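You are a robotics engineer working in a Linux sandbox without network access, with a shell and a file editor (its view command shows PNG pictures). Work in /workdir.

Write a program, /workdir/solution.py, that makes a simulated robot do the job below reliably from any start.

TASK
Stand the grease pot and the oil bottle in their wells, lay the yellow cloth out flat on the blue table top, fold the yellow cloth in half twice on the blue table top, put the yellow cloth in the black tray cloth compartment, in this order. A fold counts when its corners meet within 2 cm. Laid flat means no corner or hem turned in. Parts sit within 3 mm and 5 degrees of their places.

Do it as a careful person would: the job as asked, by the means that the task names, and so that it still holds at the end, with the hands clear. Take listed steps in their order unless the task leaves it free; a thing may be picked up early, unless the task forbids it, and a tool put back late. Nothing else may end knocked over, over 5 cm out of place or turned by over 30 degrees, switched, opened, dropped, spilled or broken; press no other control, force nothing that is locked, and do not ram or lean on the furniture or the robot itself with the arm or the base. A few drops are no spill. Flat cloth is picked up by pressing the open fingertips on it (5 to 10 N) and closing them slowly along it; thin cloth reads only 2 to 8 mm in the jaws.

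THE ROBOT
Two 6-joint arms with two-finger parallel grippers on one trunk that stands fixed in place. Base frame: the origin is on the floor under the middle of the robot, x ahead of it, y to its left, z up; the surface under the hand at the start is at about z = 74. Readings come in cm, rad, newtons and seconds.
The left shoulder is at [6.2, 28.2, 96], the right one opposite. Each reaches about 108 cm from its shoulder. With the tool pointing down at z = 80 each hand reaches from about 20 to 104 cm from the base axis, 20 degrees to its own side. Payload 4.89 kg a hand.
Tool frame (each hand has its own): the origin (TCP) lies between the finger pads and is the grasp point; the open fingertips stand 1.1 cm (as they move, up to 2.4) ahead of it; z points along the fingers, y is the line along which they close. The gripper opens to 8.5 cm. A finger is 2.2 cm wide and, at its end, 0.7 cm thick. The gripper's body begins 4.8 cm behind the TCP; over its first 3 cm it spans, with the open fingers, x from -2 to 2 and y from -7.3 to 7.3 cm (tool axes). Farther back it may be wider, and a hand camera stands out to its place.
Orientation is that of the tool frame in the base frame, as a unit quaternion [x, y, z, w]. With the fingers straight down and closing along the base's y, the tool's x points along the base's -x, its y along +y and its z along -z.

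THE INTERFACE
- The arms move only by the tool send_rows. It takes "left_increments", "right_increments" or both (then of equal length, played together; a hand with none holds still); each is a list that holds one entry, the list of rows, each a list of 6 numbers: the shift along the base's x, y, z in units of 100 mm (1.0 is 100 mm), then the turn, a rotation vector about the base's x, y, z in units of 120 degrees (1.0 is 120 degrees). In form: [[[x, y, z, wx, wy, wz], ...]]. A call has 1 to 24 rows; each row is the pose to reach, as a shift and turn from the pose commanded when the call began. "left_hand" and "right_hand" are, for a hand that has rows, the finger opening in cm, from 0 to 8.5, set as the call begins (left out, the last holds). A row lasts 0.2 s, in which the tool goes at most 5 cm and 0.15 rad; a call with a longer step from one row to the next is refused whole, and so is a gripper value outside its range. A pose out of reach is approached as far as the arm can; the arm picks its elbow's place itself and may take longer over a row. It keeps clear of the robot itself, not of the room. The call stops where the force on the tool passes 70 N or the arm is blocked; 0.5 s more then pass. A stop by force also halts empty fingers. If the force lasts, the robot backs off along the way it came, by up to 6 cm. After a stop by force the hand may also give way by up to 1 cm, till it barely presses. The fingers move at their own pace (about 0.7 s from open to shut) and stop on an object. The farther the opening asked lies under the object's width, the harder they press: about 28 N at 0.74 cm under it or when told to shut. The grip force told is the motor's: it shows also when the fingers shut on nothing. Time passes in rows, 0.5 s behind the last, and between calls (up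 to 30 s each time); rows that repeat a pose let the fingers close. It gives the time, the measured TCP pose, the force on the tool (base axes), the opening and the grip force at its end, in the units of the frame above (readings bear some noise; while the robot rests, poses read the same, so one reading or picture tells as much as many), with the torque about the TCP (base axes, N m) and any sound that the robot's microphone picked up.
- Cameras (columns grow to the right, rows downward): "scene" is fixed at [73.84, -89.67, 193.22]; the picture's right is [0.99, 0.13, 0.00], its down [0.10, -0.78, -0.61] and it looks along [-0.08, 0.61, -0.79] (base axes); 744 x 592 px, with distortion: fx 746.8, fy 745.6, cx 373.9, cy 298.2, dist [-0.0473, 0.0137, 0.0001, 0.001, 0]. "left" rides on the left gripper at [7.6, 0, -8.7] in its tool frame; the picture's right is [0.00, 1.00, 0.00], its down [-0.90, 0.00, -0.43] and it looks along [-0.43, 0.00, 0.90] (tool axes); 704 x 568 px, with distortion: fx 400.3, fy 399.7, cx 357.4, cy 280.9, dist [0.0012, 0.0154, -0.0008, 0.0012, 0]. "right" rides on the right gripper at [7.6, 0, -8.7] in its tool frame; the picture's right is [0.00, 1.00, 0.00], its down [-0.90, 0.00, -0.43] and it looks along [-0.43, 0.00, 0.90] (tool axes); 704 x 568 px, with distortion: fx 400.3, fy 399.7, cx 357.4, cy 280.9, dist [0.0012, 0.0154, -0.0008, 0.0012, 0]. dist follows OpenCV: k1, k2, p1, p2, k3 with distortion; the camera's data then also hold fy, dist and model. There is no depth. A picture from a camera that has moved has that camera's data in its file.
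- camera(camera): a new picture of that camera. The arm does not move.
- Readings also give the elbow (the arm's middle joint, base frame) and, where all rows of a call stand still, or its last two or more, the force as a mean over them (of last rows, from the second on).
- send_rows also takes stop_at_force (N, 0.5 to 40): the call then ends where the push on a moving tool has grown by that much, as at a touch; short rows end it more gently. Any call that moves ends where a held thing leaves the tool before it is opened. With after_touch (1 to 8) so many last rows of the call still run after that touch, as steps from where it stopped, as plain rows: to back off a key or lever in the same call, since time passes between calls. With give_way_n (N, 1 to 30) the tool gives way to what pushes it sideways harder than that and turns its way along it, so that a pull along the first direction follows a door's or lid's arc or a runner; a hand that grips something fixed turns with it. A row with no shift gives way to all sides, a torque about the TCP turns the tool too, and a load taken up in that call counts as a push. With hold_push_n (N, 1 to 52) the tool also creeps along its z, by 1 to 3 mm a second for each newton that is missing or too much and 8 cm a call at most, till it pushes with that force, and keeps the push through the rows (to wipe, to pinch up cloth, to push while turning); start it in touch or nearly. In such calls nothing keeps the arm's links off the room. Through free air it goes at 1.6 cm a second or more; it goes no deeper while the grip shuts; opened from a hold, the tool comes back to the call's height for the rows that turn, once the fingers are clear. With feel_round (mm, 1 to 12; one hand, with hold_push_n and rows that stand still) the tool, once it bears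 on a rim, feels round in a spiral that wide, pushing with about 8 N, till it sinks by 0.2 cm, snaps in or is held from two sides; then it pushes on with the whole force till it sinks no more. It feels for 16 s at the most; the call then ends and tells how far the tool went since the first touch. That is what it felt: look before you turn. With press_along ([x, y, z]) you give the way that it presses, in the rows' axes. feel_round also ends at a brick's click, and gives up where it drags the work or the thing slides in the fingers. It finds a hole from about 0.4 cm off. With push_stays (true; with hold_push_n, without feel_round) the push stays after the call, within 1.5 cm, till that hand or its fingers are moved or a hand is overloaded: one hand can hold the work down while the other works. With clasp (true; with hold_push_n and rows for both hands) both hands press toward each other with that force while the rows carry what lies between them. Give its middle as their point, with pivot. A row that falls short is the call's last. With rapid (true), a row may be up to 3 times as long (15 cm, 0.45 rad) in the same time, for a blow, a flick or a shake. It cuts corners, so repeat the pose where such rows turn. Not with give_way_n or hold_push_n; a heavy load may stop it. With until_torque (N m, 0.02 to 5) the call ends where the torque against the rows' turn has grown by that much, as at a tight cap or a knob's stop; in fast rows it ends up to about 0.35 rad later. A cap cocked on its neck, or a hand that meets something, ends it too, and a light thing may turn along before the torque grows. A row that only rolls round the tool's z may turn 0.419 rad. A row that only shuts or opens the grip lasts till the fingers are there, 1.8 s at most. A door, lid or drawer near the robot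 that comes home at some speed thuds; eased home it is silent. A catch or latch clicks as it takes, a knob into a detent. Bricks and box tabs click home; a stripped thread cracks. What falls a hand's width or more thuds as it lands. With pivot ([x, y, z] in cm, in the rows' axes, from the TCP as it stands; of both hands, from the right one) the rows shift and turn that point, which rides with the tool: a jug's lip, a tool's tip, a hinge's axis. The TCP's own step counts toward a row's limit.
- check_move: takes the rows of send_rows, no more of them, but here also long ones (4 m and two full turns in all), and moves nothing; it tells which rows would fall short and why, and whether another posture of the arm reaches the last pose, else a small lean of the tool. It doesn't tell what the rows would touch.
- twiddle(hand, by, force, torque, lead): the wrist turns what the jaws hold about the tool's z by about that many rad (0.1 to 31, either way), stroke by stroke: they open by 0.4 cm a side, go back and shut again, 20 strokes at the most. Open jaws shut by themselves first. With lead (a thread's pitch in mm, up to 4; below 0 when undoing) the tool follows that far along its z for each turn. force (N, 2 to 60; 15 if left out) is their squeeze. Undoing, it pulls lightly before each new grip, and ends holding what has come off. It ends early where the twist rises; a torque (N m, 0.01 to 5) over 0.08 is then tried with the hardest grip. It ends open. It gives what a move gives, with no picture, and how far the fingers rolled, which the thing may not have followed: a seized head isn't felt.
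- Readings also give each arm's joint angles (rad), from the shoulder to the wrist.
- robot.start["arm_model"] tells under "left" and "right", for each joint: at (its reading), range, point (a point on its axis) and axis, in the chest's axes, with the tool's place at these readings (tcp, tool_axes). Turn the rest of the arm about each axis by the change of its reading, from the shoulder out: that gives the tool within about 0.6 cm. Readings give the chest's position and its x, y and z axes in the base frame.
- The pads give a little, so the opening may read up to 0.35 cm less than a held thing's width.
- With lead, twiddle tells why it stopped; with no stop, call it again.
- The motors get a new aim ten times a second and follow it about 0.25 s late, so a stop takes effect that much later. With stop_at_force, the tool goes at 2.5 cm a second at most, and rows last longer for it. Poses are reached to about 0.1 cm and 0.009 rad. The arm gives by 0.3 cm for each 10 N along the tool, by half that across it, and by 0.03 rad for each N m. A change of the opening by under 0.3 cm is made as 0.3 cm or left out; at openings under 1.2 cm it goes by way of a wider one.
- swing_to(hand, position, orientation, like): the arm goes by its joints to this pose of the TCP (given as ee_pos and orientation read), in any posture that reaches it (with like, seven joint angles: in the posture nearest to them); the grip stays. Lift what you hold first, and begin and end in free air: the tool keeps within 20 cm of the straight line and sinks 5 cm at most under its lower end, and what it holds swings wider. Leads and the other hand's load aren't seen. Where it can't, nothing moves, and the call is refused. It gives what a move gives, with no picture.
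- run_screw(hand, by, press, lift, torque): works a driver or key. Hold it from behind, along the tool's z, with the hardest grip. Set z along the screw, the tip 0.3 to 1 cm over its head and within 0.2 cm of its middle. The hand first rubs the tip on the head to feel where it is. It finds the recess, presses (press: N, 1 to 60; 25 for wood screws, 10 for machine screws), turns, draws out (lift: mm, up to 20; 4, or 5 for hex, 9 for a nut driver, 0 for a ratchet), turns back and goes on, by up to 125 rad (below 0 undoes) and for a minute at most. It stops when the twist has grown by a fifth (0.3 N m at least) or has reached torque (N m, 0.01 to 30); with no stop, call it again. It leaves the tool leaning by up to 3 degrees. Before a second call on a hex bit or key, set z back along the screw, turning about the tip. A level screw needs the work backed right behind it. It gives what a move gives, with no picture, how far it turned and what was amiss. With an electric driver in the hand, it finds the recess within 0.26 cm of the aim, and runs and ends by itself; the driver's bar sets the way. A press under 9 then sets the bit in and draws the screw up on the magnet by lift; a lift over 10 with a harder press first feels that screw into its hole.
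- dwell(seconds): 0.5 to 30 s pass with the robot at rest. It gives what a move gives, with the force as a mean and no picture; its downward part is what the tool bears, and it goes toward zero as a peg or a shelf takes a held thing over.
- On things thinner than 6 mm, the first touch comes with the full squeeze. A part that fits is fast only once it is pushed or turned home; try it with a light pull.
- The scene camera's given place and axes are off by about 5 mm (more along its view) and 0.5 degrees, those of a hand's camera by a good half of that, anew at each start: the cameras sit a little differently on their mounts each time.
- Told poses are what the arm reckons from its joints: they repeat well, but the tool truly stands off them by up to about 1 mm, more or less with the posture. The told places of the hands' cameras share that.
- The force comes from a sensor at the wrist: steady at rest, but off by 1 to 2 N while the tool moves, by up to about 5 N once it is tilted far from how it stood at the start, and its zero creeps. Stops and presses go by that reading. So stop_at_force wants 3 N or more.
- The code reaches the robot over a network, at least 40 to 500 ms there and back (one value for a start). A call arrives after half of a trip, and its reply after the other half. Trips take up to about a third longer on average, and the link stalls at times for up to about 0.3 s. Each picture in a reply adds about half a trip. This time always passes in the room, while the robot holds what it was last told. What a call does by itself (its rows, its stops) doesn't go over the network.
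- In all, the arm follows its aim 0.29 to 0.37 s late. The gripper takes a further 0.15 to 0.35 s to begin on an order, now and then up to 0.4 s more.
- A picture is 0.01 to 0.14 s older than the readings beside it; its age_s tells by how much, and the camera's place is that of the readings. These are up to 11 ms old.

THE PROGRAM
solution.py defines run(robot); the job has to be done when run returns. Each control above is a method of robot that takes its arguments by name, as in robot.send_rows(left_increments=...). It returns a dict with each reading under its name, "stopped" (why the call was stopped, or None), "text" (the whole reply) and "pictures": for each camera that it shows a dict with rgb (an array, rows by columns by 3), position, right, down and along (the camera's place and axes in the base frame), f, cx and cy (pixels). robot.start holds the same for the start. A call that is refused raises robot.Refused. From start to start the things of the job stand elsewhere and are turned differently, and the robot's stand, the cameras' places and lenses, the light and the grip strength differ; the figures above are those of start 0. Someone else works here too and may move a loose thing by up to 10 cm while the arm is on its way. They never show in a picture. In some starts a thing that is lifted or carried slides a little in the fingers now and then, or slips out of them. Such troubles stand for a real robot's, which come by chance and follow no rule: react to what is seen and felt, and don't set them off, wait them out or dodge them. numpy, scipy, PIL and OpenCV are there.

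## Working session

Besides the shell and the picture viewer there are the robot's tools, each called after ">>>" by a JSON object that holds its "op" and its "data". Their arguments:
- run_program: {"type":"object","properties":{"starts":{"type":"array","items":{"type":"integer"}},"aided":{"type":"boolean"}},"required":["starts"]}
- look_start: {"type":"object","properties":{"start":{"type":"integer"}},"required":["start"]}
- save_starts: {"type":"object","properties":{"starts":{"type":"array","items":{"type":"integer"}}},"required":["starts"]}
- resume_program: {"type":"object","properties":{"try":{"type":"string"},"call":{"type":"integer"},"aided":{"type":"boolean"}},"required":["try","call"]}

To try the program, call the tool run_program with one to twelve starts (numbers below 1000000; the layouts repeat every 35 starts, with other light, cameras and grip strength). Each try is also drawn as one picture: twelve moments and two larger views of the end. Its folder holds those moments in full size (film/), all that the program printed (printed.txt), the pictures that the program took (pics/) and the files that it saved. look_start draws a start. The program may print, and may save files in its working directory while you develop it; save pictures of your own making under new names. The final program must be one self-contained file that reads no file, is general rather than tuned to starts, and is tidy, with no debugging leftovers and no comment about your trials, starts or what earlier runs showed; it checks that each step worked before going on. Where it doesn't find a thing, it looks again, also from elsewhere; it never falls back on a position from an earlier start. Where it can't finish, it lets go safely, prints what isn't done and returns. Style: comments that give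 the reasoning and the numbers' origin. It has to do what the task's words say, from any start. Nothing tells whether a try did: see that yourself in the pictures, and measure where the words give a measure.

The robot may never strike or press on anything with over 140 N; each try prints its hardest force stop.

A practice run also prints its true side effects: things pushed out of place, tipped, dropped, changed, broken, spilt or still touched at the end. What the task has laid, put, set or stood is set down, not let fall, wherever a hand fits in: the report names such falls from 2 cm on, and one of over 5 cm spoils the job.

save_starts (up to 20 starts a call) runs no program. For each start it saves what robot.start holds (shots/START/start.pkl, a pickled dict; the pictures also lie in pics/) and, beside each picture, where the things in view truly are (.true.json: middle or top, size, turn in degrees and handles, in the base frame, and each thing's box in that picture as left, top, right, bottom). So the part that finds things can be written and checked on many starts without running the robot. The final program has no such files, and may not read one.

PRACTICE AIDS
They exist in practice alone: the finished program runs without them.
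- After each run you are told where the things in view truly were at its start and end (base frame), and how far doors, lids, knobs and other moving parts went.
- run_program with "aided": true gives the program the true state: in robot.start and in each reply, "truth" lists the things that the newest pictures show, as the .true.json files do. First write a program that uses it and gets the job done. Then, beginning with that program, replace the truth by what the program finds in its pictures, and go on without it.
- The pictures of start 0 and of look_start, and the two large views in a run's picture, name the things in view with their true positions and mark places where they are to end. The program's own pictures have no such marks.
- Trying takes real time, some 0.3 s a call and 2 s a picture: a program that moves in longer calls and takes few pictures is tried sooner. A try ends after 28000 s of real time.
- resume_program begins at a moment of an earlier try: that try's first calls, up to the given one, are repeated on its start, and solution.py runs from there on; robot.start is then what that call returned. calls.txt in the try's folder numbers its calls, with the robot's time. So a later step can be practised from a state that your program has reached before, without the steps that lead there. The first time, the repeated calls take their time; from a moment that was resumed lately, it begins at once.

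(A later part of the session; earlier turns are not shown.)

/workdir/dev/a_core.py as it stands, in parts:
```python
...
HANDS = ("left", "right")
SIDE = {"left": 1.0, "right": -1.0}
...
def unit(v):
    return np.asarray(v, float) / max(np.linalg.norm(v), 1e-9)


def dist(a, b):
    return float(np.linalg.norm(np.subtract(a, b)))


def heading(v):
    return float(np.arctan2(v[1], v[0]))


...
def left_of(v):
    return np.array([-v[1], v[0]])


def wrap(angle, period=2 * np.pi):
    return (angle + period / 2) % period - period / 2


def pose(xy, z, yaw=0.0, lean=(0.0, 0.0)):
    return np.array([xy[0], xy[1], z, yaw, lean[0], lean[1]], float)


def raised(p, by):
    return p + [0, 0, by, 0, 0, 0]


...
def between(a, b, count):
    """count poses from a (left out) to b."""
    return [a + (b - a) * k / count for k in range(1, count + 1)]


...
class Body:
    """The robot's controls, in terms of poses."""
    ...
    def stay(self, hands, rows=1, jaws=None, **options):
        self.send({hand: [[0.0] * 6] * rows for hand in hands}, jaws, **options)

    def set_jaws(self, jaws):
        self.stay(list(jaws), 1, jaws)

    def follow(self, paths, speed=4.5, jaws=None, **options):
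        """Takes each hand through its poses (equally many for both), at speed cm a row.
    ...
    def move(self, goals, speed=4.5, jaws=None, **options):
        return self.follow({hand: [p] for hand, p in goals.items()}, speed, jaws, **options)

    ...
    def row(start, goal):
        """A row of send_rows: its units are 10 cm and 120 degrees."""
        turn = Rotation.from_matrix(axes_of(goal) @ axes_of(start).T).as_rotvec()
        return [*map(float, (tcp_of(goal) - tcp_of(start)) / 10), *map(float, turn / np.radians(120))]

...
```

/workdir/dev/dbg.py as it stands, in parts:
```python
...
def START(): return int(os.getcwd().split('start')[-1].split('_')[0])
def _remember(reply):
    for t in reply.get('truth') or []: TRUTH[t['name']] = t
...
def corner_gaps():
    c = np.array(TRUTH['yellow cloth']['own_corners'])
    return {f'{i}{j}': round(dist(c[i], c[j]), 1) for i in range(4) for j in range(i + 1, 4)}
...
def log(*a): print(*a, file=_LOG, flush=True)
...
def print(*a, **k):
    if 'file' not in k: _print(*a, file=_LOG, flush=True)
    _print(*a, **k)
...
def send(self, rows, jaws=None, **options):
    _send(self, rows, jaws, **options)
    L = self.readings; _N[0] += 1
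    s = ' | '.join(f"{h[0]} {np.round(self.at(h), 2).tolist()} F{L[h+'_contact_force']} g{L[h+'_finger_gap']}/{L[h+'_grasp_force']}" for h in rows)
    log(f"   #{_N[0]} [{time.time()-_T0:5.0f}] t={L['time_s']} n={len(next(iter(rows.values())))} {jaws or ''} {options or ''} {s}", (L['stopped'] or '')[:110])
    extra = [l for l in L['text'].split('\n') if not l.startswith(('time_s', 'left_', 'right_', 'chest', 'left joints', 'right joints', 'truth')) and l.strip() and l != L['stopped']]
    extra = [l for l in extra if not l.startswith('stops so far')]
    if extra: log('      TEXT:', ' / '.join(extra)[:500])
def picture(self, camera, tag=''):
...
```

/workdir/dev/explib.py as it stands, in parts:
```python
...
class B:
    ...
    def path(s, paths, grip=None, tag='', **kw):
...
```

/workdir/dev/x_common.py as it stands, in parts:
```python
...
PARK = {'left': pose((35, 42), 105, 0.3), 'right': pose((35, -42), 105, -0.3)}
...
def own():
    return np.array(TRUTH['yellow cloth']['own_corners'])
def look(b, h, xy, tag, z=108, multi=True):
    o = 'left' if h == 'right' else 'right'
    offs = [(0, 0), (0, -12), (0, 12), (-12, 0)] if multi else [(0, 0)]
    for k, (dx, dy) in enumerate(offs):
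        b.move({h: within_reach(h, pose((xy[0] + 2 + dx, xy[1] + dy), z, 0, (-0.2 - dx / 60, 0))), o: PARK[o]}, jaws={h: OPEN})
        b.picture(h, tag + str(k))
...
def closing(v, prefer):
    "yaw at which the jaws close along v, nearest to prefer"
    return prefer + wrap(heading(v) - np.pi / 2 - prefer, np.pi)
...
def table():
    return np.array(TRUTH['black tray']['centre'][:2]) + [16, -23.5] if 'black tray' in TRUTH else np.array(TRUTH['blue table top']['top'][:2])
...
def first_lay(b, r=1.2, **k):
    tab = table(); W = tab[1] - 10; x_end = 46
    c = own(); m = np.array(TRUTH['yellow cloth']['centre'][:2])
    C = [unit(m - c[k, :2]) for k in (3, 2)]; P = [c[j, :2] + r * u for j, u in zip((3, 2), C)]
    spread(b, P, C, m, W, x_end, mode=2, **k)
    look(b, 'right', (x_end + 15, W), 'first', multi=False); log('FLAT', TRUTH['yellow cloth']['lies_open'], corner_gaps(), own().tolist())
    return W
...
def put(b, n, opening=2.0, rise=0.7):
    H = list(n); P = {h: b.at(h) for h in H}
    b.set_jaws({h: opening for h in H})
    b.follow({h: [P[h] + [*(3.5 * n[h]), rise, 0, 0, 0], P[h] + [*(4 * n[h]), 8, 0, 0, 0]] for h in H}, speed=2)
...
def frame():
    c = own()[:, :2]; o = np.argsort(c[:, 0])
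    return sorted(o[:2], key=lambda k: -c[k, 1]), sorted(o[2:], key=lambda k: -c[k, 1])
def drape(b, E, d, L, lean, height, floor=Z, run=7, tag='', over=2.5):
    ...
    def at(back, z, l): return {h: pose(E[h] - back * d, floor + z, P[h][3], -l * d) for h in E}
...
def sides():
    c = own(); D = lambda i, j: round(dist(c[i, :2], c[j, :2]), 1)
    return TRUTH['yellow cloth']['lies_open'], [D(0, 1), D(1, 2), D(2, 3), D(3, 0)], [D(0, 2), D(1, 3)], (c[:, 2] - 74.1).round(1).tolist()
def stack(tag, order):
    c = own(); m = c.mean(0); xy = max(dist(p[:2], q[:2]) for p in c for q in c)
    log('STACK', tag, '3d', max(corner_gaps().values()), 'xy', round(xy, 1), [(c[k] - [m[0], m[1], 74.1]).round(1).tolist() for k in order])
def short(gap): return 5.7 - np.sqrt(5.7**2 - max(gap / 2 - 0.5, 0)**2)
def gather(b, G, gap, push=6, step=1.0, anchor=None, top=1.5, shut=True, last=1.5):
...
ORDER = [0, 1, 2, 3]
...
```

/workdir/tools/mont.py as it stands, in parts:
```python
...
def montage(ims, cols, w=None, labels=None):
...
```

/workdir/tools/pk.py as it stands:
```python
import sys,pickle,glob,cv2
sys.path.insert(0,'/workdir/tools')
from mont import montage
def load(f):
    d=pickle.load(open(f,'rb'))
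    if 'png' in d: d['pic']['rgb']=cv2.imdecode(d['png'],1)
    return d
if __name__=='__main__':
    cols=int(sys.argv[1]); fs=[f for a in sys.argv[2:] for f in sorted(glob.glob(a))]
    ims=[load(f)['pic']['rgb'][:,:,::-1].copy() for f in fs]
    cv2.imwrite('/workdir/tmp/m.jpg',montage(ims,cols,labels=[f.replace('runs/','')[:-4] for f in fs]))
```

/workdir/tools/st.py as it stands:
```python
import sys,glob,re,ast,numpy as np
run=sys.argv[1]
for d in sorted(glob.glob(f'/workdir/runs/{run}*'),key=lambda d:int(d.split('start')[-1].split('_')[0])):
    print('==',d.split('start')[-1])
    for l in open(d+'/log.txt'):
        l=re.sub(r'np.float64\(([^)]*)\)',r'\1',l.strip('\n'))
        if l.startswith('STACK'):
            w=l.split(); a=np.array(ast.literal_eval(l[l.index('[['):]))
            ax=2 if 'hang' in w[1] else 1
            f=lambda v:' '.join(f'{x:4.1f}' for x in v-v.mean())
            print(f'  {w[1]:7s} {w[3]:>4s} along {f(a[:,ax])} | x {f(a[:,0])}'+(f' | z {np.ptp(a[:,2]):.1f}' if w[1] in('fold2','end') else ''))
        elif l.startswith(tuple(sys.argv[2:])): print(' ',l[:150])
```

View /workdir/tmp/m.jpg

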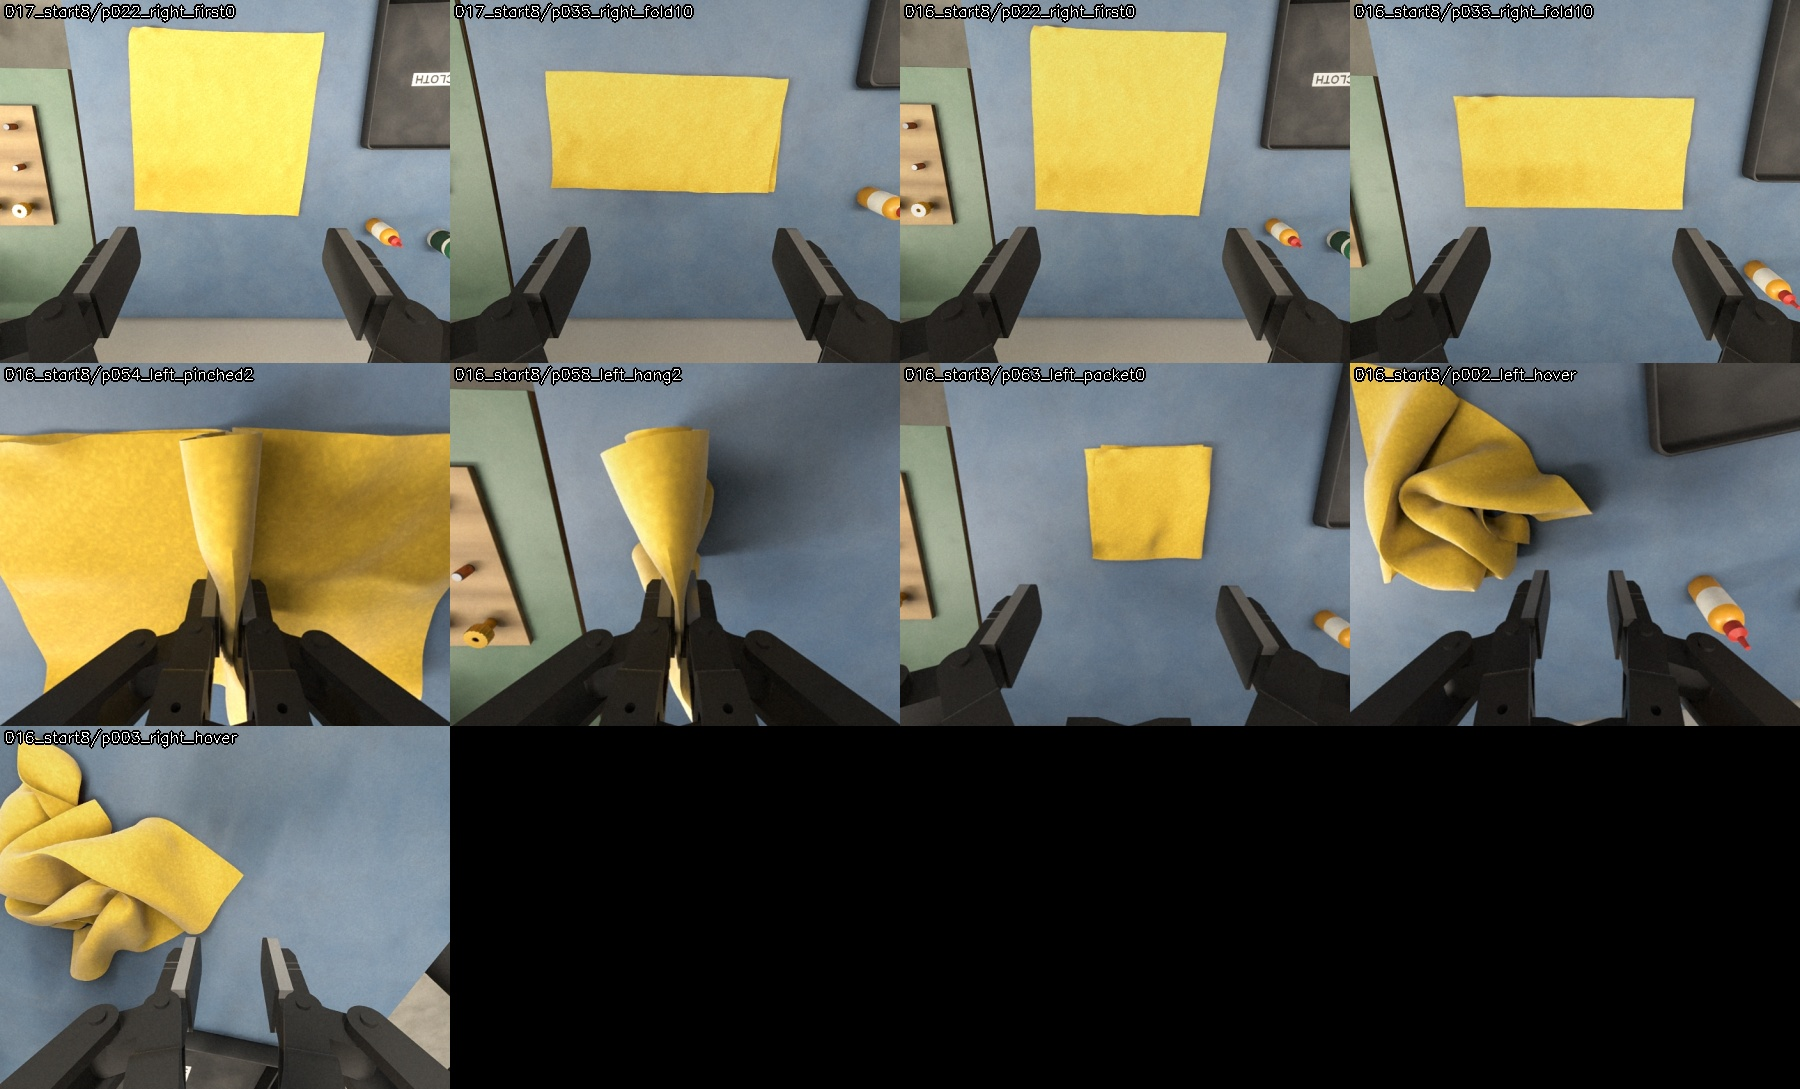

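```bash
cd /workdir && python3 tools/st.py 016 PULLED | grep -v "sqA\|sqB\|hang3" | cut -c1-100 | paste - - - - - | sed 's/  */ /g' | cut -c1-260; python3 - <<'E'
import glob,sys,numpy as np
sys.path.insert(0,'/workdir/tools')
import pickle
for d in sorted(glob.glob('/workdir/runs/00[5-9]*')):
    best=None
    for f in sorted(glob.glob(d+'/p*.pkl')):
        for t in pickle.load(open(f,'rb')).get('truth') or []:
            if t['name']=='yellow cloth' and t['lies_open']>0.93: best=t
    if best and int(d.split('start')[-1].split('_')[0])%35!=8:
        c=np.array(best['own_corners']); D=lambda i,j: round(np.linalg.norm(c[i,:2]-c[j,:2]),1)
        print(d[14:],best['lies_open'],[D(0,1),D(1,2),D(2,3),D(3,0)],D(0,2),D(1,3),(c[:,2]-74.1).round(1))
E
```

```text
== 8	 PULLED IN 2.5 0 [-4.7, -4.2, 3.9, 4.5] 0.77 10.3	 hang2 2.4 along 0.3 -0.3 -1.0 0.9 | x -0.3 0.2 -0.3 0.6	 fold2 2.4 along 1.1 -0.4 -1.2 0.6 | x -0.6 0.6 -0.1 0.1 | z 0.5	 end 2.1 along -0.2 -0.2 -0.8 1.2 | x -0.5 0.0 0.3 0.1 | z 0.5
== 43	 PULLED IN 4.0 -0.5 [-5.7, -5.3, 4.5, 5.0] 0.4 5.7	 hang2 2.8 along 0.0 -0.3 -0.8 1.0 | x -0.9 -0.3 -0.1 1.2	 fold2 1.8 along 0.3 -0.2 -0.9 0.8 | x -0.7 -0.0 0.2 0.6 | z 0.4	 end 3.9 along 0.8 -0.5 -1.1 0.7 | x 1.9 -1.8 -1.0 0.9 | z 0.9
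== 78	 PULLED IN 2.5 -0.25 [-4.5, -3.9, 3.7, 4.7] 0.53 6.1	 hang2 3.8 along 0.1 -0.5 -1.0 1.2 | x -1.0 -0.1 -0.2 1.3	 fold2 2.5 along 0.3 -0.4 -1.1 1.2 | x -0.6 0.2 -0.3 0.6 | z 0.5	 end 3.0 along -0.4 -0.3 -1.2 1.8 | x -0.7 0.5 0.0 0.1 | z 0.5
== 113	 PULLED IN 4.0 0 [-5.0, -4.6, 4.4, 4.8] 0.55 15.2	 hang2 2.7 along -0.4 0.9 -1.4 1.0 | x 0.1 -0.7 0.5 0.0	 fold2 2.5 along 0.0 0.8 -1.6 0.7 | x 0.5 -0.3 0.2 -0.5 | z 0.4	 end 15.7 along 3.2 -2.7 -5.4 4.8 | x -1.4 4.2 4.5 -7.4 | z 0.4
== 148	 PULLED IN 2.5 -0.5 [-4.4, -4.1, 3.7, 4.6] 0.35 23.4	 hang2 3.2 along 0.1 -0.3 -0.7 0.9 | x -0.8 0.1 -0.2 1.0	 fold2 1.9 along 0.4 -0.4 -0.9 1.0 | x -0.6 0.4 -0.0 0.2 | z 0.5	 end 5.5 along 1.1 -1.1 -0.8 0.8 | x -2.5 2.5 -0.2 0.1 | z 0.4
== 183	 PULLED IN 4.0 -0.25 [-5.4, -5.0, 4.3, 4.9] 0.32 31.6	 hang2 2.4 along 0.3 0.3 -1.2 0.5 | x -0.7 -0.1 -0.2 0.8	 fold2 2.3 along 0.8 0.3 -1.4 0.3 | x -0.5 0.2 0.2 0.1 | z 0.3	 end 3.3 along 1.7 -0.2 -1.5 -0.1 | x 0.1 1.2 -0.6 -0.6 | z 1.1
== 218	 PULLED IN 2.5 0 [-4.5, -4.1, 3.8, 4.5] 0.67 14.8	 hang2 2.9 along -0.0 -0.1 -0.9 1.2 | x -0.6 0.2 -0.3 0.6	 fold2 2.1 along 0.3 0.1 -1.2 0.8 | x -0.5 -0.0 0.2 0.4 | z 0.5	 end 2.4 along 0.0 0.1 -1.2 1.1 | x -1.1 -0.2 0.4 0.9 | z 0.5
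== 253	 PULLED IN 4.0 -0.5 [-5.6, -5.2, 4.5, 5.1] 0.53 39.3	 hang2 3.0 along 0.2 -0.2 -0.9 1.0 | x -0.8 -0.1 0.0 0.9	 fold2 1.9 along 0.6 -0.3 -1.1 0.7 | x -0.3 0.7 -0.4 0.1 | z 0.4	 end 3.0 along 1.1 0.1 -1.8 0.6 | x 0.8 -0.6 -0.4 0.2 | z 0.5
== 288	 PULLED IN 2.5 -0.25 [-4.5, -4.1, 3.7, 4.4] 0.68 3.8	 hang2 3.9 along 0.0 -0.4 -1.0 1.3 | x -0.8 0.3 0.4 0.2	 fold2 2.4 along 0.2 -0.1 -1.2 1.2 | x -0.3 0.4 0.2 -0.2 | z 0.2	 end 3.9 along 1.6 -0.3 -0.6 -0.7 | x -1.9 1.0 0.3 0.6 | z 2.1
== 323	 PULLED IN 4.0 0 [-4.9, -4.4, 4.8, 4.9] 1.04 39.2	 hang2 2.9 along 1.0 0.3 -1.5 0.4 | x -1.0 -0.1 0.1 1.0	 fold2 2.8 along 1.1 0.3 -1.6 0.2 | x -0.5 0.3 0.1 0.1 | z 0.5	 end 4.5 along 2.5 -0.2 -2.0 -0.3 | x -0.7 -0.1 -0.1 0.8 | z 0.3
== 358	 PULLED IN 2.5 -0.5 [-4.5, -3.9, 3.7, 4.4] 0.36 25.6	 hang2 3.3 along 0.2 -0.3 -0.8 1.0 | x -0.8 -0.1 -0.0 1.0	 fold2 2.1 along 0.6 -0.4 -1.1 1.0 | x -0.6 0.3 0.1 0.2 | z 0.5	 end 2.6 along -0.3 -0.4 -1.0 1.6 | x -0.5 -0.2 0.1 0.5 | z 0.5
== 393	 PULLED IN 4.0 -0.25 [-5.2, -4.8, 4.4, 4.5] 0.55 31.9	 hang2 3.2 along 0.9 0.4 -1.2 -0.1 | x -0.7 -0.2 0.3 0.6	 fold2 2.0 along 1.0 0.3 -1.0 -0.2 | x -0.3 0.4 -0.1 -0.0 | z 0.4	 end 2.0 along -0.8 -0.1 0.9 0.1 | x 0.6 -0.1 -0.4 -0.1 | z 0.4
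007_start17 0.97 [np.float64(31.5), np.float64(29.7), np.float64(31.2), np.float64(29.0)] 43.1 42.8 [1.1 1.2 0.  0.2]
007_start20 0.98 [np.float64(31.6), np.float64(31.0), np.float64(30.0), np.float64(31.4)] 43.8 43.9 [0.  0.  1.2 0.3]
```

```bash
cd /workdir && cat > dev/x_more.py <<'E'
def fold1(b, W):
    gap, side = 3.5, 4.5
    N, F = frame(); c = own()[:, :2]; ORDER[:] = (N[0], F[0], F[1], N[1])
    M = [(c[a] + c[f]) / 2 for a, f in zip(N, F)]; e = unit(M[0] - M[1]); n = -left_of(e)
    G = {h: pose(m - SIDE[h] * side * e, Z, closing(n, -SIDE[h] * 1.57)) for h, m in zip(HANDS, M)}
    gather(b, G, gap, 6, 0)
    drape(b, {h: G[h][:2] + 7 * n for h in HANDS}, n, 15.7 - gap / 2, 0.7, 1.5)
    put(b, {h: n for h in HANDS}, 1.4)
    look(b, 'right', (58, W), 'fold1', z=98, multi=False)
    c = own(); log('FOLD1', [(c[a] - c[f]).round(1).tolist() for a, f in zip(N, F)])
    c = own()[:, :2]; b.move({'right': PARK['right']})
    return (c[N[0]] + c[F[0]]) / 2, (c[N[1]] + c[F[1]]) / 2
def fold2(b, A, B, off=7.5, pre=4.0, shift=-0.4, push=7, lean=0.6):
    d = unit(A - B); f = -left_of(d); gap = 8; c = own()[:, :2]
    G = {'left': pose((A + B) / 2 + off * f + shift * d, Z, closing(d, 0))}
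    gather(b, G, gap, push, 1.3, shut=False, last=gap - pre)
    b.move({'left': raised(b.at('left'), 1.5)}); b.set_jaws({'left': gap})
    b.move({'left': raised(G['left'], -1 - short(gap))}, speed=0.5, stop_at_force=4); b.stay(['left'], 2, hold_push_n=push)
    for g in np.linspace(gap, 1.5, 6)[1:]: b.stay(['left'], 2, {'left': g}, hold_push_n=push)
    b.set_jaws({'left': 0}); b.picture('left', 'pinched2')
    log('PULLED IN', off, [round(float((own()[k, :2] - c[k]) @ d), 1) for k in ORDER], b.gap('left'))
    E = G['left'][:2] + 4 * d; depth = (gap + pre) / 2 - 0.3
    drape(b, {'left': E}, d, 15.7 - depth, lean, 1.6)
    put(b, {'left': d * 1.3}, 1.8)
    look(b, 'left', E - 6 * d, 'packet', z=98, multi=False); stack('fold2', ORDER); log('TOP', TRUTH['yellow cloth']['top_z'])
    return d, f
def scoop(b, h, inner, outer, yaw, share, floor=Z, thick=0.45, push=6, last=1.6):
    "share: how much of the closing the outer finger does"
    u = unit(outer - inner); gap = dist(inner, outer); tilt = lambda g: min(thick / g, 0.25)
    p = pose((inner + outer) / 2 + short(gap) * tilt(gap) * -u, floor - short(gap), yaw, -tilt(gap) * u)
    b.move({h: raised(p, 9)}, jaws={h: gap}); b.move({h: raised(p, 2.2)})
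    b.move({h: raised(p, -1)}, speed=0.5, stop_at_force=4); b.stay([h], 2, hold_push_n=push)
    log('SCOOP moment', b.readings[h + '_moment'], 'z', round(b.at(h)[2] + short(gap) - floor, 2))
    for g in np.linspace(gap, last, int(np.ceil((gap - last) / 0.8)) + 1)[1:]:
        now = b.at(h); goal = pose((inner + outer) / 2 + (gap - g) * (0.5 - share) * u, now[2], yaw, -tilt(g) * u)
        b.send({h: [b.row(now, q) for q in between(now, goal, 2)]}, {h: g}, hold_push_n=push)
    b.set_jaws({h: 0}); log('SCOOPED', b.gap(h), b.readings[h + '_grasp_force'])
E
cat > dev/e14.py <<'E'
def main(robot):
    b = Body(robot); _remember(robot.start); v = (START() // 35) % 12; h = 'left'
    W = first_lay(b, r=1.2, lean=0, height=0.6, press=True); log('LAID', sides())
    if TRUTH['yellow cloth']['lies_open'] < 0.9: return
    A, B = fold1(b, W)
    d, f = fold2(b, A, B, off=[7.5, 5.5][v % 2])
    if max(corner_gaps().values()) > 5: return
    u = -unit(d + f); share = [1, 0, 0.5][v // 2 % 3]; depth = [1.8, 2.8][v // 6]; yaw = closing(u, -0.7)
    def take(tag):
        c = own()[:, :2]; m = c.mean(0); r = (c - m) @ u
        scoop(b, h, m + (r.min() - depth) * u, m + (r.max() + 0.7) * u, yaw, share); b.picture(h, tag)
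    take('tucking'); p = b.at(h); b.set_jaws({h: 3}); b.move({h: pose(p[:2], Z + 10, yaw)}, speed=2); b.picture(h, 'tucked'); stack('tuck', ORDER)
    take('regrip')
    comp = table() + [-12.8, 23.5]; L = 22.3 - depth - 0.5; d = unit([1, -1])
    p = b.at(h); b.follow({h: [pose(p[:2] - 2 * u, Z + 7, yaw), pose(p[:2] - 9 * u, Z + 17, yaw), pose(p[:2] - 12 * u, Z + L + 5, yaw)]}, speed=1.5)
    yaw += wrap(heading(d) - heading(u)); p = b.at(h); p[3] = yaw; b.move({h: p}, speed=1.5)
    drape(b, {h: comp + (11.15 - depth + 0.5) * d}, d, L, 0.4, 1.3, floor=Z + 0.4, run=2, over=5, tag='3')
    put(b, {h: d * 0.3}, 2.5, 2.0)
    look(b, h, comp, 'end', z=98, multi=False); stack('end', ORDER); log('TOP', TRUTH['yellow cloth']['top_z'])
    c = own()[:, :2].mean(0) - 0.8 * d
    b.move({h: pose(c, Z + 7, yaw)}, jaws={h: 0}); b.move({h: pose(c, Z + 4, yaw)}); b.move({h: pose(c, Z, yaw)}, speed=0.5, stop_at_force=4)
    b.move({h: pose(c, Z + 12, yaw)}); b.picture(h, 'patted'); stack('endpat', ORDER)
E
sed -i "s/if w\[1\] in('fold2','end')/if 'hang' not in w[1]/" tools/st.py
cat dev/a_core.py dev/dbg.py dev/x_common.py dev/x_more.py dev/e14.py > solution.py; python3 tools/mock.py 8 2>&1 | tail -5
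cat > tools/grid.py <<'E'
"grid.py RUN tag... : six starts a row"
import sys,glob,cv2,numpy as np
sys.path.insert(0,'/workdir/tools')
from pk import *
ds=sorted(glob.glob(f'/workdir/runs/{sys.argv[1]}*'),key=lambda d:int(d.split('start')[-1].split('_')[0]))
ims=[];lab=[]
for half in (ds[:6],ds[6:]):
  if not half: continue
  for t in sys.argv[2:]:
    near=t.startswith('+'); full=t.startswith('='); t=t.lstrip('+=')
    for k in range(6):
        d=half[k] if k<len(half) else 'none'
        f=sorted(glob.glob(f'{d}/p*{t}.pkl'))
        im=load(f[-1])['pic']['rgb'][:,:,::-1].copy() if f else np.zeros((568,704,3),np.uint8)
        ims.append(im if full else im[100:500,130:580] if near else im[60:460,130:580]); lab.append(d.split('start')[-1]+' '+t)
cv2.imwrite('/workdir/tmp/m.jpg',montage(ims,6,w=260,labels=lab))
E
```

```text
mock ok
```

>>> {"op": "run_program", "data": {"starts": [8,43,78,113,148,183,218,253,288,323,358,393], "aided": true}}

```text
start 8: the program ran to its end; ended at 191 s after 100 calls; force stops 0; side effects: none; picture: runs/018_start8/film.png
truly, at the start (base frame, cm): grease pot middle [80.8, 28.7, 76.7], turned -154.0 degrees; oil bottle middle [78.1, 16.1, 78.2], turned 113.0 degrees; yellow cloth middle [65.0, -6.3, 76.1], its own corners [[70.3, -15.7, 75.8], [66.1, -4.8, 74.1], [67.4, 5.9, 74.5], [52.6, -9.9, 74.1]], 25% lying open; blue table top top [64.8, -1.3, 74.0], turned 90.0 degrees; black tray cloth compartment top [52.0, 22.2, 74.4], turned 90.0 degrees; brown carton right bottom flap middle [38.3, 75.0, 74.5], turned to -0.0 degrees (shut 90.0, open 0.0); brown carton back bottom flap middle [37.9, 78.0, 75.1], turned to 0.0 degrees (shut 90.0, open 0.0); red tape gun middle [50.2, 54.4, 76.9], turned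 10.0 degrees; brown carton back wall middle [46.8, 78.0, 75.1], turned to 178.0 degrees (shut 90.0, open 0.0); brown carton back top flap middle [55.7, 78.0, 75.1], turned to 0.0 degrees (shut 90.0, open 0.0); order label middle [69.3, 72.0, 81.5], turned -90.0 degrees; brown carton front bottom flap middle [37.9, 94.0, 74.2], turned to 0.0 degrees (shut 90.0, open 0.0); brown carton left bottom flap middle [38.3, 97.0, 74.8], turned to 0.0 degrees (shut 90.0, open 0.0); copper choke middle [66.5, -48.5, 75.8], turned -90.0 degrees; copper choke middle [59.5, -48.5, 75.8], turned -90.0 degrees; thumb nut middle [74.0, -48.5, 76.3], turned -90.0 degrees
truly, at the end (base frame, cm): grease pot middle [80.8, 28.7, 76.7], turned -154.0 degrees; oil bottle middle [78.1, 16.1, 78.2], turned 113.0 degrees; yellow cloth middle [49.1, 22.0, 75.7], its own corners [[61.1, 14.6, 75.3], [40.0, 15.0, 77.9], [39.5, 14.3, 76.9], [59.5, 14.4, 74.5]], 30% lying open; blue table top top [64.8, -1.3, 74.0], turned 90.0 degrees; black tray cloth compartment top [52.1, 22.2, 74.4], turned 90.0 degrees; black tray middle [48.8, 22.2, 75.5], turned -90.0 degrees; copper choke middle [59.5, -48.5, 75.8], turned -90.0 degrees; red tape gun middle [50.2, 54.4, 76.9], turned 10.0 degrees; brush clip middle [59.5, -54.7, 75.5], turned -90.0 degrees; motor bearing middle [59.5, -61.0, 75.3], turned -90.0 degrees
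truly, parts that move: brown carton right bottom flap turns from 90 (shut) to 0 (open) degrees: -0 at the start, -0 to -0 on the way, -0 at the end; brown carton back bottom flap turns from 90 (shut) to 0 (open) degrees: 0 at the start, 0 to 0 on the way, 0 at the end; brown carton back wall turns from 90 (shut) to 0 (open) degrees: 178 at the start, 178 to 178 on the way, 178 at the end; brown carton back top flap turns from 90 (shut) to 0 (open) degrees: 0 at the start, 0 to 0 on the way, 0 at the end; brown carton front bottom flap turns from 90 (shut) to 0 (open) degrees: 0 at the start, 0 to 0 on the way, 0 at the end; brown carton left bottom flap turns from 90 (shut) to 0 (open) degrees: 0 at the start, 0 to 0 on the way, 0 at the end

start 43: the program ran to its end; ended at 188 s after 100 calls; force stops 0; side effects: none; picture: runs/018_start43/film.png
truly, at the start (base frame, cm): grease pot middle [80.8, 28.7, 76.7], turned -154.0 degrees; oil bottle middle [78.1, 16.1, 78.2], turned 113.0 degrees; yellow cloth middle [65.0, -6.3, 76.1], its own corners [[70.3, -15.7, 75.8], [66.1, -4.8, 74.1], [67.4, 5.9, 74.5], [52.6, -9.9, 74.1]], 25% lying open; blue table top top [64.8, -1.3, 74.0], turned 90.0 degrees; black tray cloth compartment top [52.0, 22.2, 74.4], turned 90.0 degrees; black tray middle [48.8, 22.2, 75.5], turned -90.0 degrees; red tape gun middle [50.2, 54.4, 76.9], turned 10.0 degrees
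truly, at the end (base frame, cm): grease pot middle [80.8, 28.7, 76.7], turned -154.0 degrees; oil bottle middle [78.1, 16.1, 78.2], turned 113.0 degrees; yellow cloth middle [52.2, 23.1, 76.1], its own corners [[60.2, 15.4, 74.5], [59.8, 15.0, 75.4], [48.1, 21.0, 74.5], [60.0, 14.6, 75.2]], 24% lying open; blue table top top [64.8, -1.3, 74.0], turned 90.0 degrees; black tray cloth compartment top [52.1, 22.2, 74.4], turned 90.0 degrees; black tray middle [48.8, 22.2, 75.5], turned -90.0 degrees; red tape gun middle [50.2, 54.4, 76.9], turned 10.0 degrees; copper choke middle [59.5, -48.5, 75.8], turned -90.0 degrees; brush clip middle [59.5, -54.7, 75.5], turned -90.0 degrees; motor bearing middle [59.5, -61.0, 75.3], turned -90.0 degrees

start 78: the program ran to its end; ended at 184 s after 102 calls; force stops 0; side effects: none; picture: runs/018_start78/film.png
truly, at the start (base frame, cm): grease pot middle [80.8, 28.7, 76.7], turned -154.0 degrees; oil bottle middle [78.1, 16.1, 78.2], turned 113.0 degrees; yellow cloth middle [65.0, -6.2, 76.1], its own corners [[70.4, -15.7, 75.8], [66.1, -4.8, 74.1], [67.4, 5.9, 74.5], [52.6, -9.9, 74.1]], 25% lying open; blue table top top [64.8, -1.3, 74.0], turned 90.0 degrees; black tray cloth compartment top [52.0, 22.2, 74.4], turned 90.0 degrees; black tray middle [48.8, 22.2, 75.5], turned -90.0 degrees; red tape gun middle [50.2, 54.4, 76.9], turned 10.0 degrees
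truly, at the end (base frame, cm): grease pot middle [80.8, 28.7, 76.7], turned -154.0 degrees; oil bottle middle [78.1, 16.1, 78.2], turned 113.0 degrees; yellow cloth middle [47.7, 22.7, 75.7], its own corners [[45.5, 15.4, 74.5], [41.9, 13.3, 75.7], [41.2, 13.3, 76.9], [58.8, 14.8, 74.5]], 29% lying open; blue table top top [64.8, -1.3, 74.0], turned 90.0 degrees; black tray cloth compartment top [52.0, 22.2, 74.4], turned 90.0 degrees; black tray middle [48.8, 22.2, 75.5], turned -90.0 degrees; copper choke middle [59.5, -48.5, 75.8], turned -90.0 degrees; brush clip middle [59.5, -54.7, 75.5], turned -90.0 degrees; red tape gun middle [50.2, 54.4, 76.9], turned 10.0 degrees; motor bearing middle [59.5, -61.0, 75.3], turned -90.0 degrees

start 113: the program ran to its end; ended at 208 s after 101 calls; force stops 0; side effects: none; picture: runs/018_start113/film.png
truly, at the start (base frame, cm): grease pot middle [80.8, 28.7, 76.7], turned -154.0 degrees; oil bottle middle [78.1, 16.1, 78.2], turned 113.0 degrees; yellow cloth middle [65.0, -6.3, 76.1], its own corners [[70.3, -15.7, 75.8], [66.1, -4.8, 74.1], [67.4, 5.9, 74.5], [52.6, -9.9, 74.1]], 25% lying open; blue table top top [64.8, -1.3, 74.0], turned 90.0 degrees; black tray cloth compartment top [52.0, 22.2, 74.4], turned 90.0 degrees; red tape gun middle [50.2, 54.4, 76.9], turned 10.0 degrees; black tray middle [48.8, 22.2, 75.5], turned -90.0 degrees; order label middle [69.3, 72.0, 81.5], turned -90.0 degrees; copper choke middle [59.5, -48.5, 75.8], turned -90.0 degrees
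truly, at the end (base frame, cm): grease pot middle [80.8, 28.7, 76.7], turned -154.0 degrees; oil bottle middle [78.1, 16.1, 78.2], turned 113.0 degrees; yellow cloth middle [47.8, 22.3, 75.9], its own corners [[55.3, 23.2, 74.5], [43.2, 11.5, 77.1], [38.9, 12.5, 76.9], [59.4, 15.3, 74.5]], 27% lying open; blue table top top [64.8, -1.3, 74.0], turned 90.0 degrees; black tray cloth compartment top [52.1, 22.2, 74.4], turned 90.0 degrees; black tray middle [48.8, 22.2, 75.5], turned -90.0 degrees; copper choke middle [59.5, -48.5, 75.8], turned -90.0 degrees; red tape gun middle [50.2, 54.4, 76.9], turned 10.0 degrees; brush clip middle [59.5, -54.7, 75.5], turned -90.0 degrees; motor bearing middle [59.5, -61.0, 75.3], turned -90.0 degrees

start 148: the program ran to its end; ended at 186 s after 100 calls; force stops 0; side effects: none; picture: runs/018_start148/film.png
truly, at the start (base frame, cm): grease pot middle [80.8, 28.7, 76.7], turned -154.0 degrees; oil bottle middle [78.1, 16.1, 78.2], turned 113.0 degrees; yellow cloth middle [65.0, -6.3, 76.1], its own corners [[70.3, -15.7, 75.8], [66.1, -4.8, 74.1], [67.4, 5.9, 74.5], [52.6, -9.9, 74.1]], 25% lying open; blue table top top [64.8, -1.3, 74.0], turned 90.0 degrees; black tray cloth compartment top [52.0, 22.2, 74.4], turned 90.0 degrees; black tray middle [48.8, 22.2, 75.5], turned -90.0 degrees; red tape gun middle [50.2, 54.4, 76.9], turned 10.0 degrees
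truly, at the end (base frame, cm): grease pot middle [80.8, 28.7, 76.7], turned -154.0 degrees; oil bottle middle [78.1, 16.1, 78.2], turned 113.0 degrees; yellow cloth middle [50.1, 23.1, 75.4], its own corners [[60.7, 14.7, 74.7], [41.9, 15.8, 75.5], [41.3, 15.6, 75.5], [59.8, 13.8, 74.5]], 29% lying open; blue table top top [64.8, -1.3, 74.0], turned 90.0 degrees; black tray cloth compartment top [52.1, 22.2, 74.4], turned 90.0 degrees; black tray middle [48.8, 22.2, 75.5], turned -90.0 degrees; copper choke middle [59.5, -48.5, 75.8], turned -90.0 degrees; red tape gun middle [50.2, 54.4, 76.9], turned 10.0 degrees; brush clip middle [59.5, -54.7, 75.5], turned -90.0 degrees; motor bearing middle [59.5, -61.0, 75.3], turned -90.0 degrees

start 183: the program ran to its end; ended at 196 s after 100 calls; force stops 0; side effects: none; picture: runs/018_start183/film.png
truly, at the start (base frame, cm): grease pot middle [80.8, 28.7, 76.7], turned -154.0 degrees; oil bottle middle [78.1, 16.1, 78.2], turned 113.0 degrees; yellow cloth middle [65.0, -6.3, 76.1], its own corners [[70.3, -15.7, 75.8], [66.1, -4.8, 74.1], [67.4, 5.9, 74.5], [52.6, -9.9, 74.1]], 25% lying open; blue table top top [64.8, -1.3, 74.0], turned 90.0 degrees; black tray cloth compartment top [52.0, 22.2, 74.4], turned 90.0 degrees; black tray middle [48.8, 22.2, 75.5], turned -90.0 degrees; red tape gun middle [50.2, 54.4, 76.9], turned 10.0 degrees; copper choke middle [59.5, -48.5, 75.8], turned -90.0 degrees
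truly, at the end (base frame, cm): grease pot middle [80.8, 28.7, 76.7], turned -154.0 degrees; oil bottle middle [78.1, 16.1, 78.2], turned 113.0 degrees; yellow cloth middle [49.7, 22.8, 75.7], its own corners [[60.0, 14.8, 74.5], [41.9, 14.7, 76.5], [41.0, 14.4, 77.4], [60.1, 14.6, 74.6]], 30% lying open; blue table top top [64.8, -1.3, 74.0], turned 90.0 degrees; black tray cloth compartment top [52.1, 22.2, 74.4], turned 90.0 degrees; black tray middle [48.8, 22.2, 75.5], turned -90.0 degrees; copper choke middle [59.5, -48.5, 75.8], turned -90.0 degrees; red tape gun middle [50.2, 54.4, 76.9], turned 10.0 degrees; brush clip middle [59.5, -54.7, 75.5], turned -90.0 degrees; motor bearing middle [59.5, -61.0, 75.3], turned -90.0 degrees

start 218: the program ran to its end; ended at 195 s after 103 calls; force stops 0; side effects: none; picture: runs/018_start218/film.png
truly, at the start (base frame, cm): grease pot middle [80.8, 28.7, 76.7], turned -154.0 degrees; oil bottle middle [78.1, 16.1, 78.2], turned 113.0 degrees; yellow cloth middle [65.0, -6.3, 76.1], its own corners [[70.3, -15.7, 75.8], [66.1, -4.8, 74.1], [67.4, 5.9, 74.5], [52.6, -9.9, 74.1]], 25% lying open; blue table top top [64.8, -1.3, 74.0], turned 90.0 degrees; black tray cloth compartment top [52.0, 22.2, 74.4], turned 90.0 degrees; red tape gun middle [50.2, 54.4, 76.9], turned 10.0 degrees; copper choke middle [66.5, -48.5, 75.8], turned -90.0 degrees; copper choke middle [59.5, -48.5, 75.8], turned -90.0 degrees; thumb nut middle [74.0, -48.5, 76.3], turned -90.0 degrees; order label middle [69.3, 72.0, 81.5], turned -90.0 degrees; black tray middle [48.8, 22.2, 75.5], turned -90.0 degrees; motor brush middle [66.5, -54.7, 75.7], turned -90.0 degrees; thumb nut middle [74.0, -54.5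, 76.3], turned -90.0 degrees; brush clip middle [59.5, -54.7, 75.5], turned -90.0 degrees; label feeder middle [71.9, 72.0, 77.7], turned -90.0 degrees
truly, at the end (base frame, cm): grease pot middle [80.8, 28.7, 76.7], turned -154.0 degrees; oil bottle middle [78.1, 16.1, 78.2], turned 113.0 degrees; yellow cloth middle [53.4, 22.0, 75.2], its own corners [[60.8, 13.9, 74.5], [59.7, 14.8, 74.8], [58.1, 15.0, 74.5], [59.7, 13.2, 74.5]], 27% lying open; blue table top top [64.8, -1.3, 74.0], turned 90.0 degrees; black tray cloth compartment top [52.1, 22.2, 74.4], turned 90.0 degrees; black tray middle [48.8, 22.2, 75.5], turned -90.0 degrees; copper choke middle [59.5, -48.5, 75.8], turned -90.0 degrees; brush clip middle [59.5, -54.7, 75.5], turned -90.0 degrees; red tape gun middle [50.2, 54.4, 76.9], turned 10.0 degrees; motor bearing middle [59.5, -61.0, 75.3], turned -90.0 degrees

start 253: the program ran to its end; ended at 208 s after 103 calls; force stops 0; side effects: none; picture: runs/018_start253/film.png
truly, at the start (base frame, cm): grease pot middle [80.8, 28.7, 76.7], turned -154.0 degrees; oil bottle middle [78.1, 16.1, 78.2], turned 113.0 degrees; yellow cloth middle [65.0, -6.3, 76.1], its own corners [[70.3, -15.7, 75.8], [66.1, -4.8, 74.1], [67.4, 5.9, 74.5], [52.6, -9.9, 74.1]], 25% lying open; blue table top top [64.8, -1.3, 74.0], turned 90.0 degrees; black tray cloth compartment top [52.0, 22.2, 74.4], turned 90.0 degrees; red tape gun middle [50.2, 54.4, 76.9], turned 10.0 degrees; black tray middle [48.8, 22.2, 75.5], turned -90.0 degrees; order label middle [69.3, 72.0, 81.5], turned -90.0 degrees; label feeder middle [71.9, 72.0, 77.7], turned -90.0 degrees; copper choke middle [59.5, -48.5, 75.8], turned -90.0 degrees
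truly, at the end (base frame, cm): grease pot middle [80.8, 28.7, 76.7], turned -154.0 degrees; oil bottle middle [78.1, 16.1, 78.2], turned 113.0 degrees; yellow cloth middle [52.6, 23.2, 76.2], its own corners [[60.6, 14.6, 74.5], [59.6, 15.4, 74.9], [49.2, 21.7, 74.5], [59.4, 14.3, 74.5]], 23% lying open; blue table top top [64.8, -1.3, 74.0], turned 90.0 degrees; black tray cloth compartment top [52.1, 22.2, 74.4], turned 90.0 degrees; black tray middle [48.8, 22.2, 75.5], turned -90.0 degrees; red tape gun middle [50.2, 54.4, 76.9], turned 10.0 degrees; copper choke middle [59.5, -48.5, 75.8], turned -90.0 degrees; brush clip middle [59.5, -54.7, 75.5], turned -90.0 degrees; motor bearing middle [59.5, -61.0, 75.3], turned -90.0 degrees

start 288: the program ran to its end; ended at 203 s after 104 calls; force stops 0; side effects: none; picture: runs/018_start288/film.png
truly, at the start (base frame, cm): grease pot middle [80.8, 28.7, 76.7], turned -154.0 degrees; oil bottle middle [78.1, 16.1, 78.2], turned 113.0 degrees; yellow cloth middle [65.0, -6.2, 76.1], its own corners [[70.4, -15.7, 75.8], [66.1, -4.8, 74.1], [67.4, 5.9, 74.5], [52.6, -9.9, 74.1]], 25% lying open; blue table top top [64.8, -1.3, 74.0], turned 90.0 degrees; black tray cloth compartment top [52.0, 22.2, 74.4], turned 90.0 degrees; black tray middle [48.8, 22.2, 75.5], turned -90.0 degrees; red tape gun middle [50.2, 54.4, 76.9], turned 10.0 degrees
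truly, at the end (base frame, cm): grease pot middle [80.8, 28.7, 76.7], turned -154.0 degrees; oil bottle middle [78.1, 16.1, 78.2], turned 113.0 degrees; yellow cloth middle [47.0, 21.7, 76.1], its own corners [[51.2, 21.0, 74.6], [41.4, 11.1, 78.9], [38.2, 11.8, 76.7], [58.3, 16.0, 74.5]], 27% lying open; blue table top top [64.8, -1.3, 74.0], turned 90.0 degrees; black tray cloth compartment top [52.0, 22.2, 74.4], turned 90.0 degrees; black tray middle [48.8, 22.2, 75.5], turned -90.0 degrees; copper choke middle [59.5, -48.5, 75.8], turned -90.0 degrees; red tape gun middle [50.2, 54.4, 76.9], turned 10.0 degrees; brush clip middle [59.5, -54.7, 75.5], turned -90.0 degrees; motor bearing middle [59.5, -61.0, 75.3], turned -90.0 degrees

start 323: the program ran to its end; ended at 226 s after 103 calls; force stops 0; side effects: none; picture: runs/018_start323/film.png
truly, at the start (base frame, cm): grease pot middle [80.8, 28.7, 76.7], turned -154.0 degrees; oil bottle middle [78.1, 16.1, 78.2], turned 113.0 degrees; yellow cloth middle [65.0, -6.2, 76.1], its own corners [[70.4, -15.7, 75.8], [66.1, -4.8, 74.1], [67.4, 5.9, 74.5], [52.6, -9.9, 74.1]], 25% lying open; blue table top top [64.8, -1.3, 74.0], turned 90.0 degrees; black tray cloth compartment top [52.0, 22.2, 74.4], turned 90.0 degrees; black tray middle [48.8, 22.2, 75.5], turned -90.0 degrees; red tape gun middle [50.2, 54.4, 76.9], turned 10.0 degrees; copper choke middle [66.5, -48.5, 75.8], turned -90.0 degrees; copper choke middle [59.5, -48.5, 75.8], turned -90.0 degrees; thumb nut middle [74.0, -48.5, 76.3], turned -90.0 degrees
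truly, at the end (base frame, cm): grease pot middle [80.8, 28.7, 76.7], turned -154.0 degrees; oil bottle middle [78.1, 16.1, 78.2], turned 113.0 degrees; yellow cloth middle [51.8, 23.1, 76.1], its own corners [[60.6, 15.4, 74.5], [58.9, 15.9, 74.8], [45.6, 20.0, 74.7], [60.1, 15.4, 75.5]], 25% lying open; blue table top top [64.8, -1.3, 74.0], turned 90.0 degrees; black tray cloth compartment top [52.0, 22.2, 74.4], turned 90.0 degrees; black tray middle [48.8, 22.2, 75.5], turned -90.0 degrees; red tape gun middle [50.2, 54.4, 76.9], turned 10.0 degrees; copper choke middle [59.5, -48.5, 75.8], turned -90.0 degrees; brush clip middle [59.5, -54.7, 75.5], turned -90.0 degrees; motor bearing middle [59.5, -61.0, 75.3], turned -90.0 degrees

start 358: the program ran to its end; ended at 215 s after 103 calls; force stops 0; side effects: none; picture: runs/018_start358/film.png
truly, at the start (base frame, cm): grease pot middle [80.8, 28.7, 76.7], turned -154.0 degrees; oil bottle middle [78.1, 16.1, 78.2], turned 113.0 degrees; yellow cloth middle [65.0, -6.2, 76.1], its own corners [[70.4, -15.7, 75.8], [66.1, -4.8, 74.1], [67.4, 5.9, 74.5], [52.6, -9.9, 74.1]], 25% lying open; blue table top top [64.8, -1.3, 74.0], turned 90.0 degrees; black tray cloth compartment top [52.0, 22.2, 74.4], turned 90.0 degrees; black tray middle [48.8, 22.2, 75.5], turned -90.0 degrees; red tape gun middle [50.2, 54.4, 76.9], turned 10.0 degrees
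truly, at the end (base frame, cm): grease pot middle [80.8, 28.7, 76.7], turned -154.0 degrees; oil bottle middle [78.1, 16.1, 78.2], turned 113.0 degrees; yellow cloth middle [51.7, 22.6, 76.1], its own corners [[60.7, 14.6, 74.7], [59.3, 15.5, 74.7], [47.9, 21.1, 74.5], [58.9, 14.6, 74.5]], 26% lying open; blue table top top [64.8, -1.3, 74.0], turned 90.0 degrees; black tray cloth compartment top [52.0, 22.2, 74.4], turned 90.0 degrees; black tray middle [48.8, 22.2, 75.5], turned -90.0 degrees; red tape gun middle [50.2, 54.4, 76.9], turned 10.0 degrees; copper choke middle [59.5, -48.5, 75.8], turned -90.0 degrees; brush clip middle [59.5, -54.7, 75.5], turned -90.0 degrees; motor bearing middle [59.5, -61.0, 75.3], turned -90.0 degrees

start 393: the program ran to its end; ended at 205 s after 102 calls; force stops 0; side effects: none; picture: runs/018_start393/film.png
truly, at the start (base frame, cm): grease pot middle [80.8, 28.7, 76.7], turned -154.0 degrees; oil bottle middle [78.1, 16.1, 78.2], turned 113.0 degrees; yellow cloth middle [65.0, -6.3, 76.1], its own corners [[70.3, -15.7, 75.8], [66.1, -4.8, 74.1], [67.4, 5.9, 74.5], [52.6, -9.9, 74.1]], 25% lying open; blue table top top [64.8, -1.3, 74.0], turned 90.0 degrees; black tray cloth compartment top [52.0, 22.2, 74.4], turned 90.0 degrees; red tape gun middle [50.2, 54.4, 76.9], turned 10.0 degrees; black tray middle [48.8, 22.2, 75.5], turned -90.0 degrees; order label middle [69.3, 72.0, 81.5], turned -90.0 degrees; copper choke middle [59.5, -48.5, 75.8], turned -90.0 degrees
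truly, at the end (base frame, cm): grease pot middle [80.8, 28.7, 76.7], turned -154.0 degrees; oil bottle middle [78.1, 16.1, 78.2], turned 113.0 degrees; yellow cloth middle [52.1, 23.0, 76.0], its own corners [[59.5, 15.5, 74.7], [59.6, 15.4, 74.5], [46.6, 20.6, 74.5], [59.6, 15.4, 74.7]], 25% lying open; blue table top top [64.8, -1.3, 74.0], turned 90.0 degrees; black tray cloth compartment top [52.1, 22.2, 74.4], turned 90.0 degrees; black tray middle [48.8, 22.2, 75.5], turned -90.0 degrees; red tape gun middle [50.2, 54.4, 76.9], turned 10.0 degrees; copper choke middle [59.5, -48.5, 75.8], turned -90.0 degrees; brush clip middle [59.5, -54.7, 75.5], turned -90.0 degrees; motor bearing middle [59.5, -61.0, 75.3], turned -90.0 degrees
```

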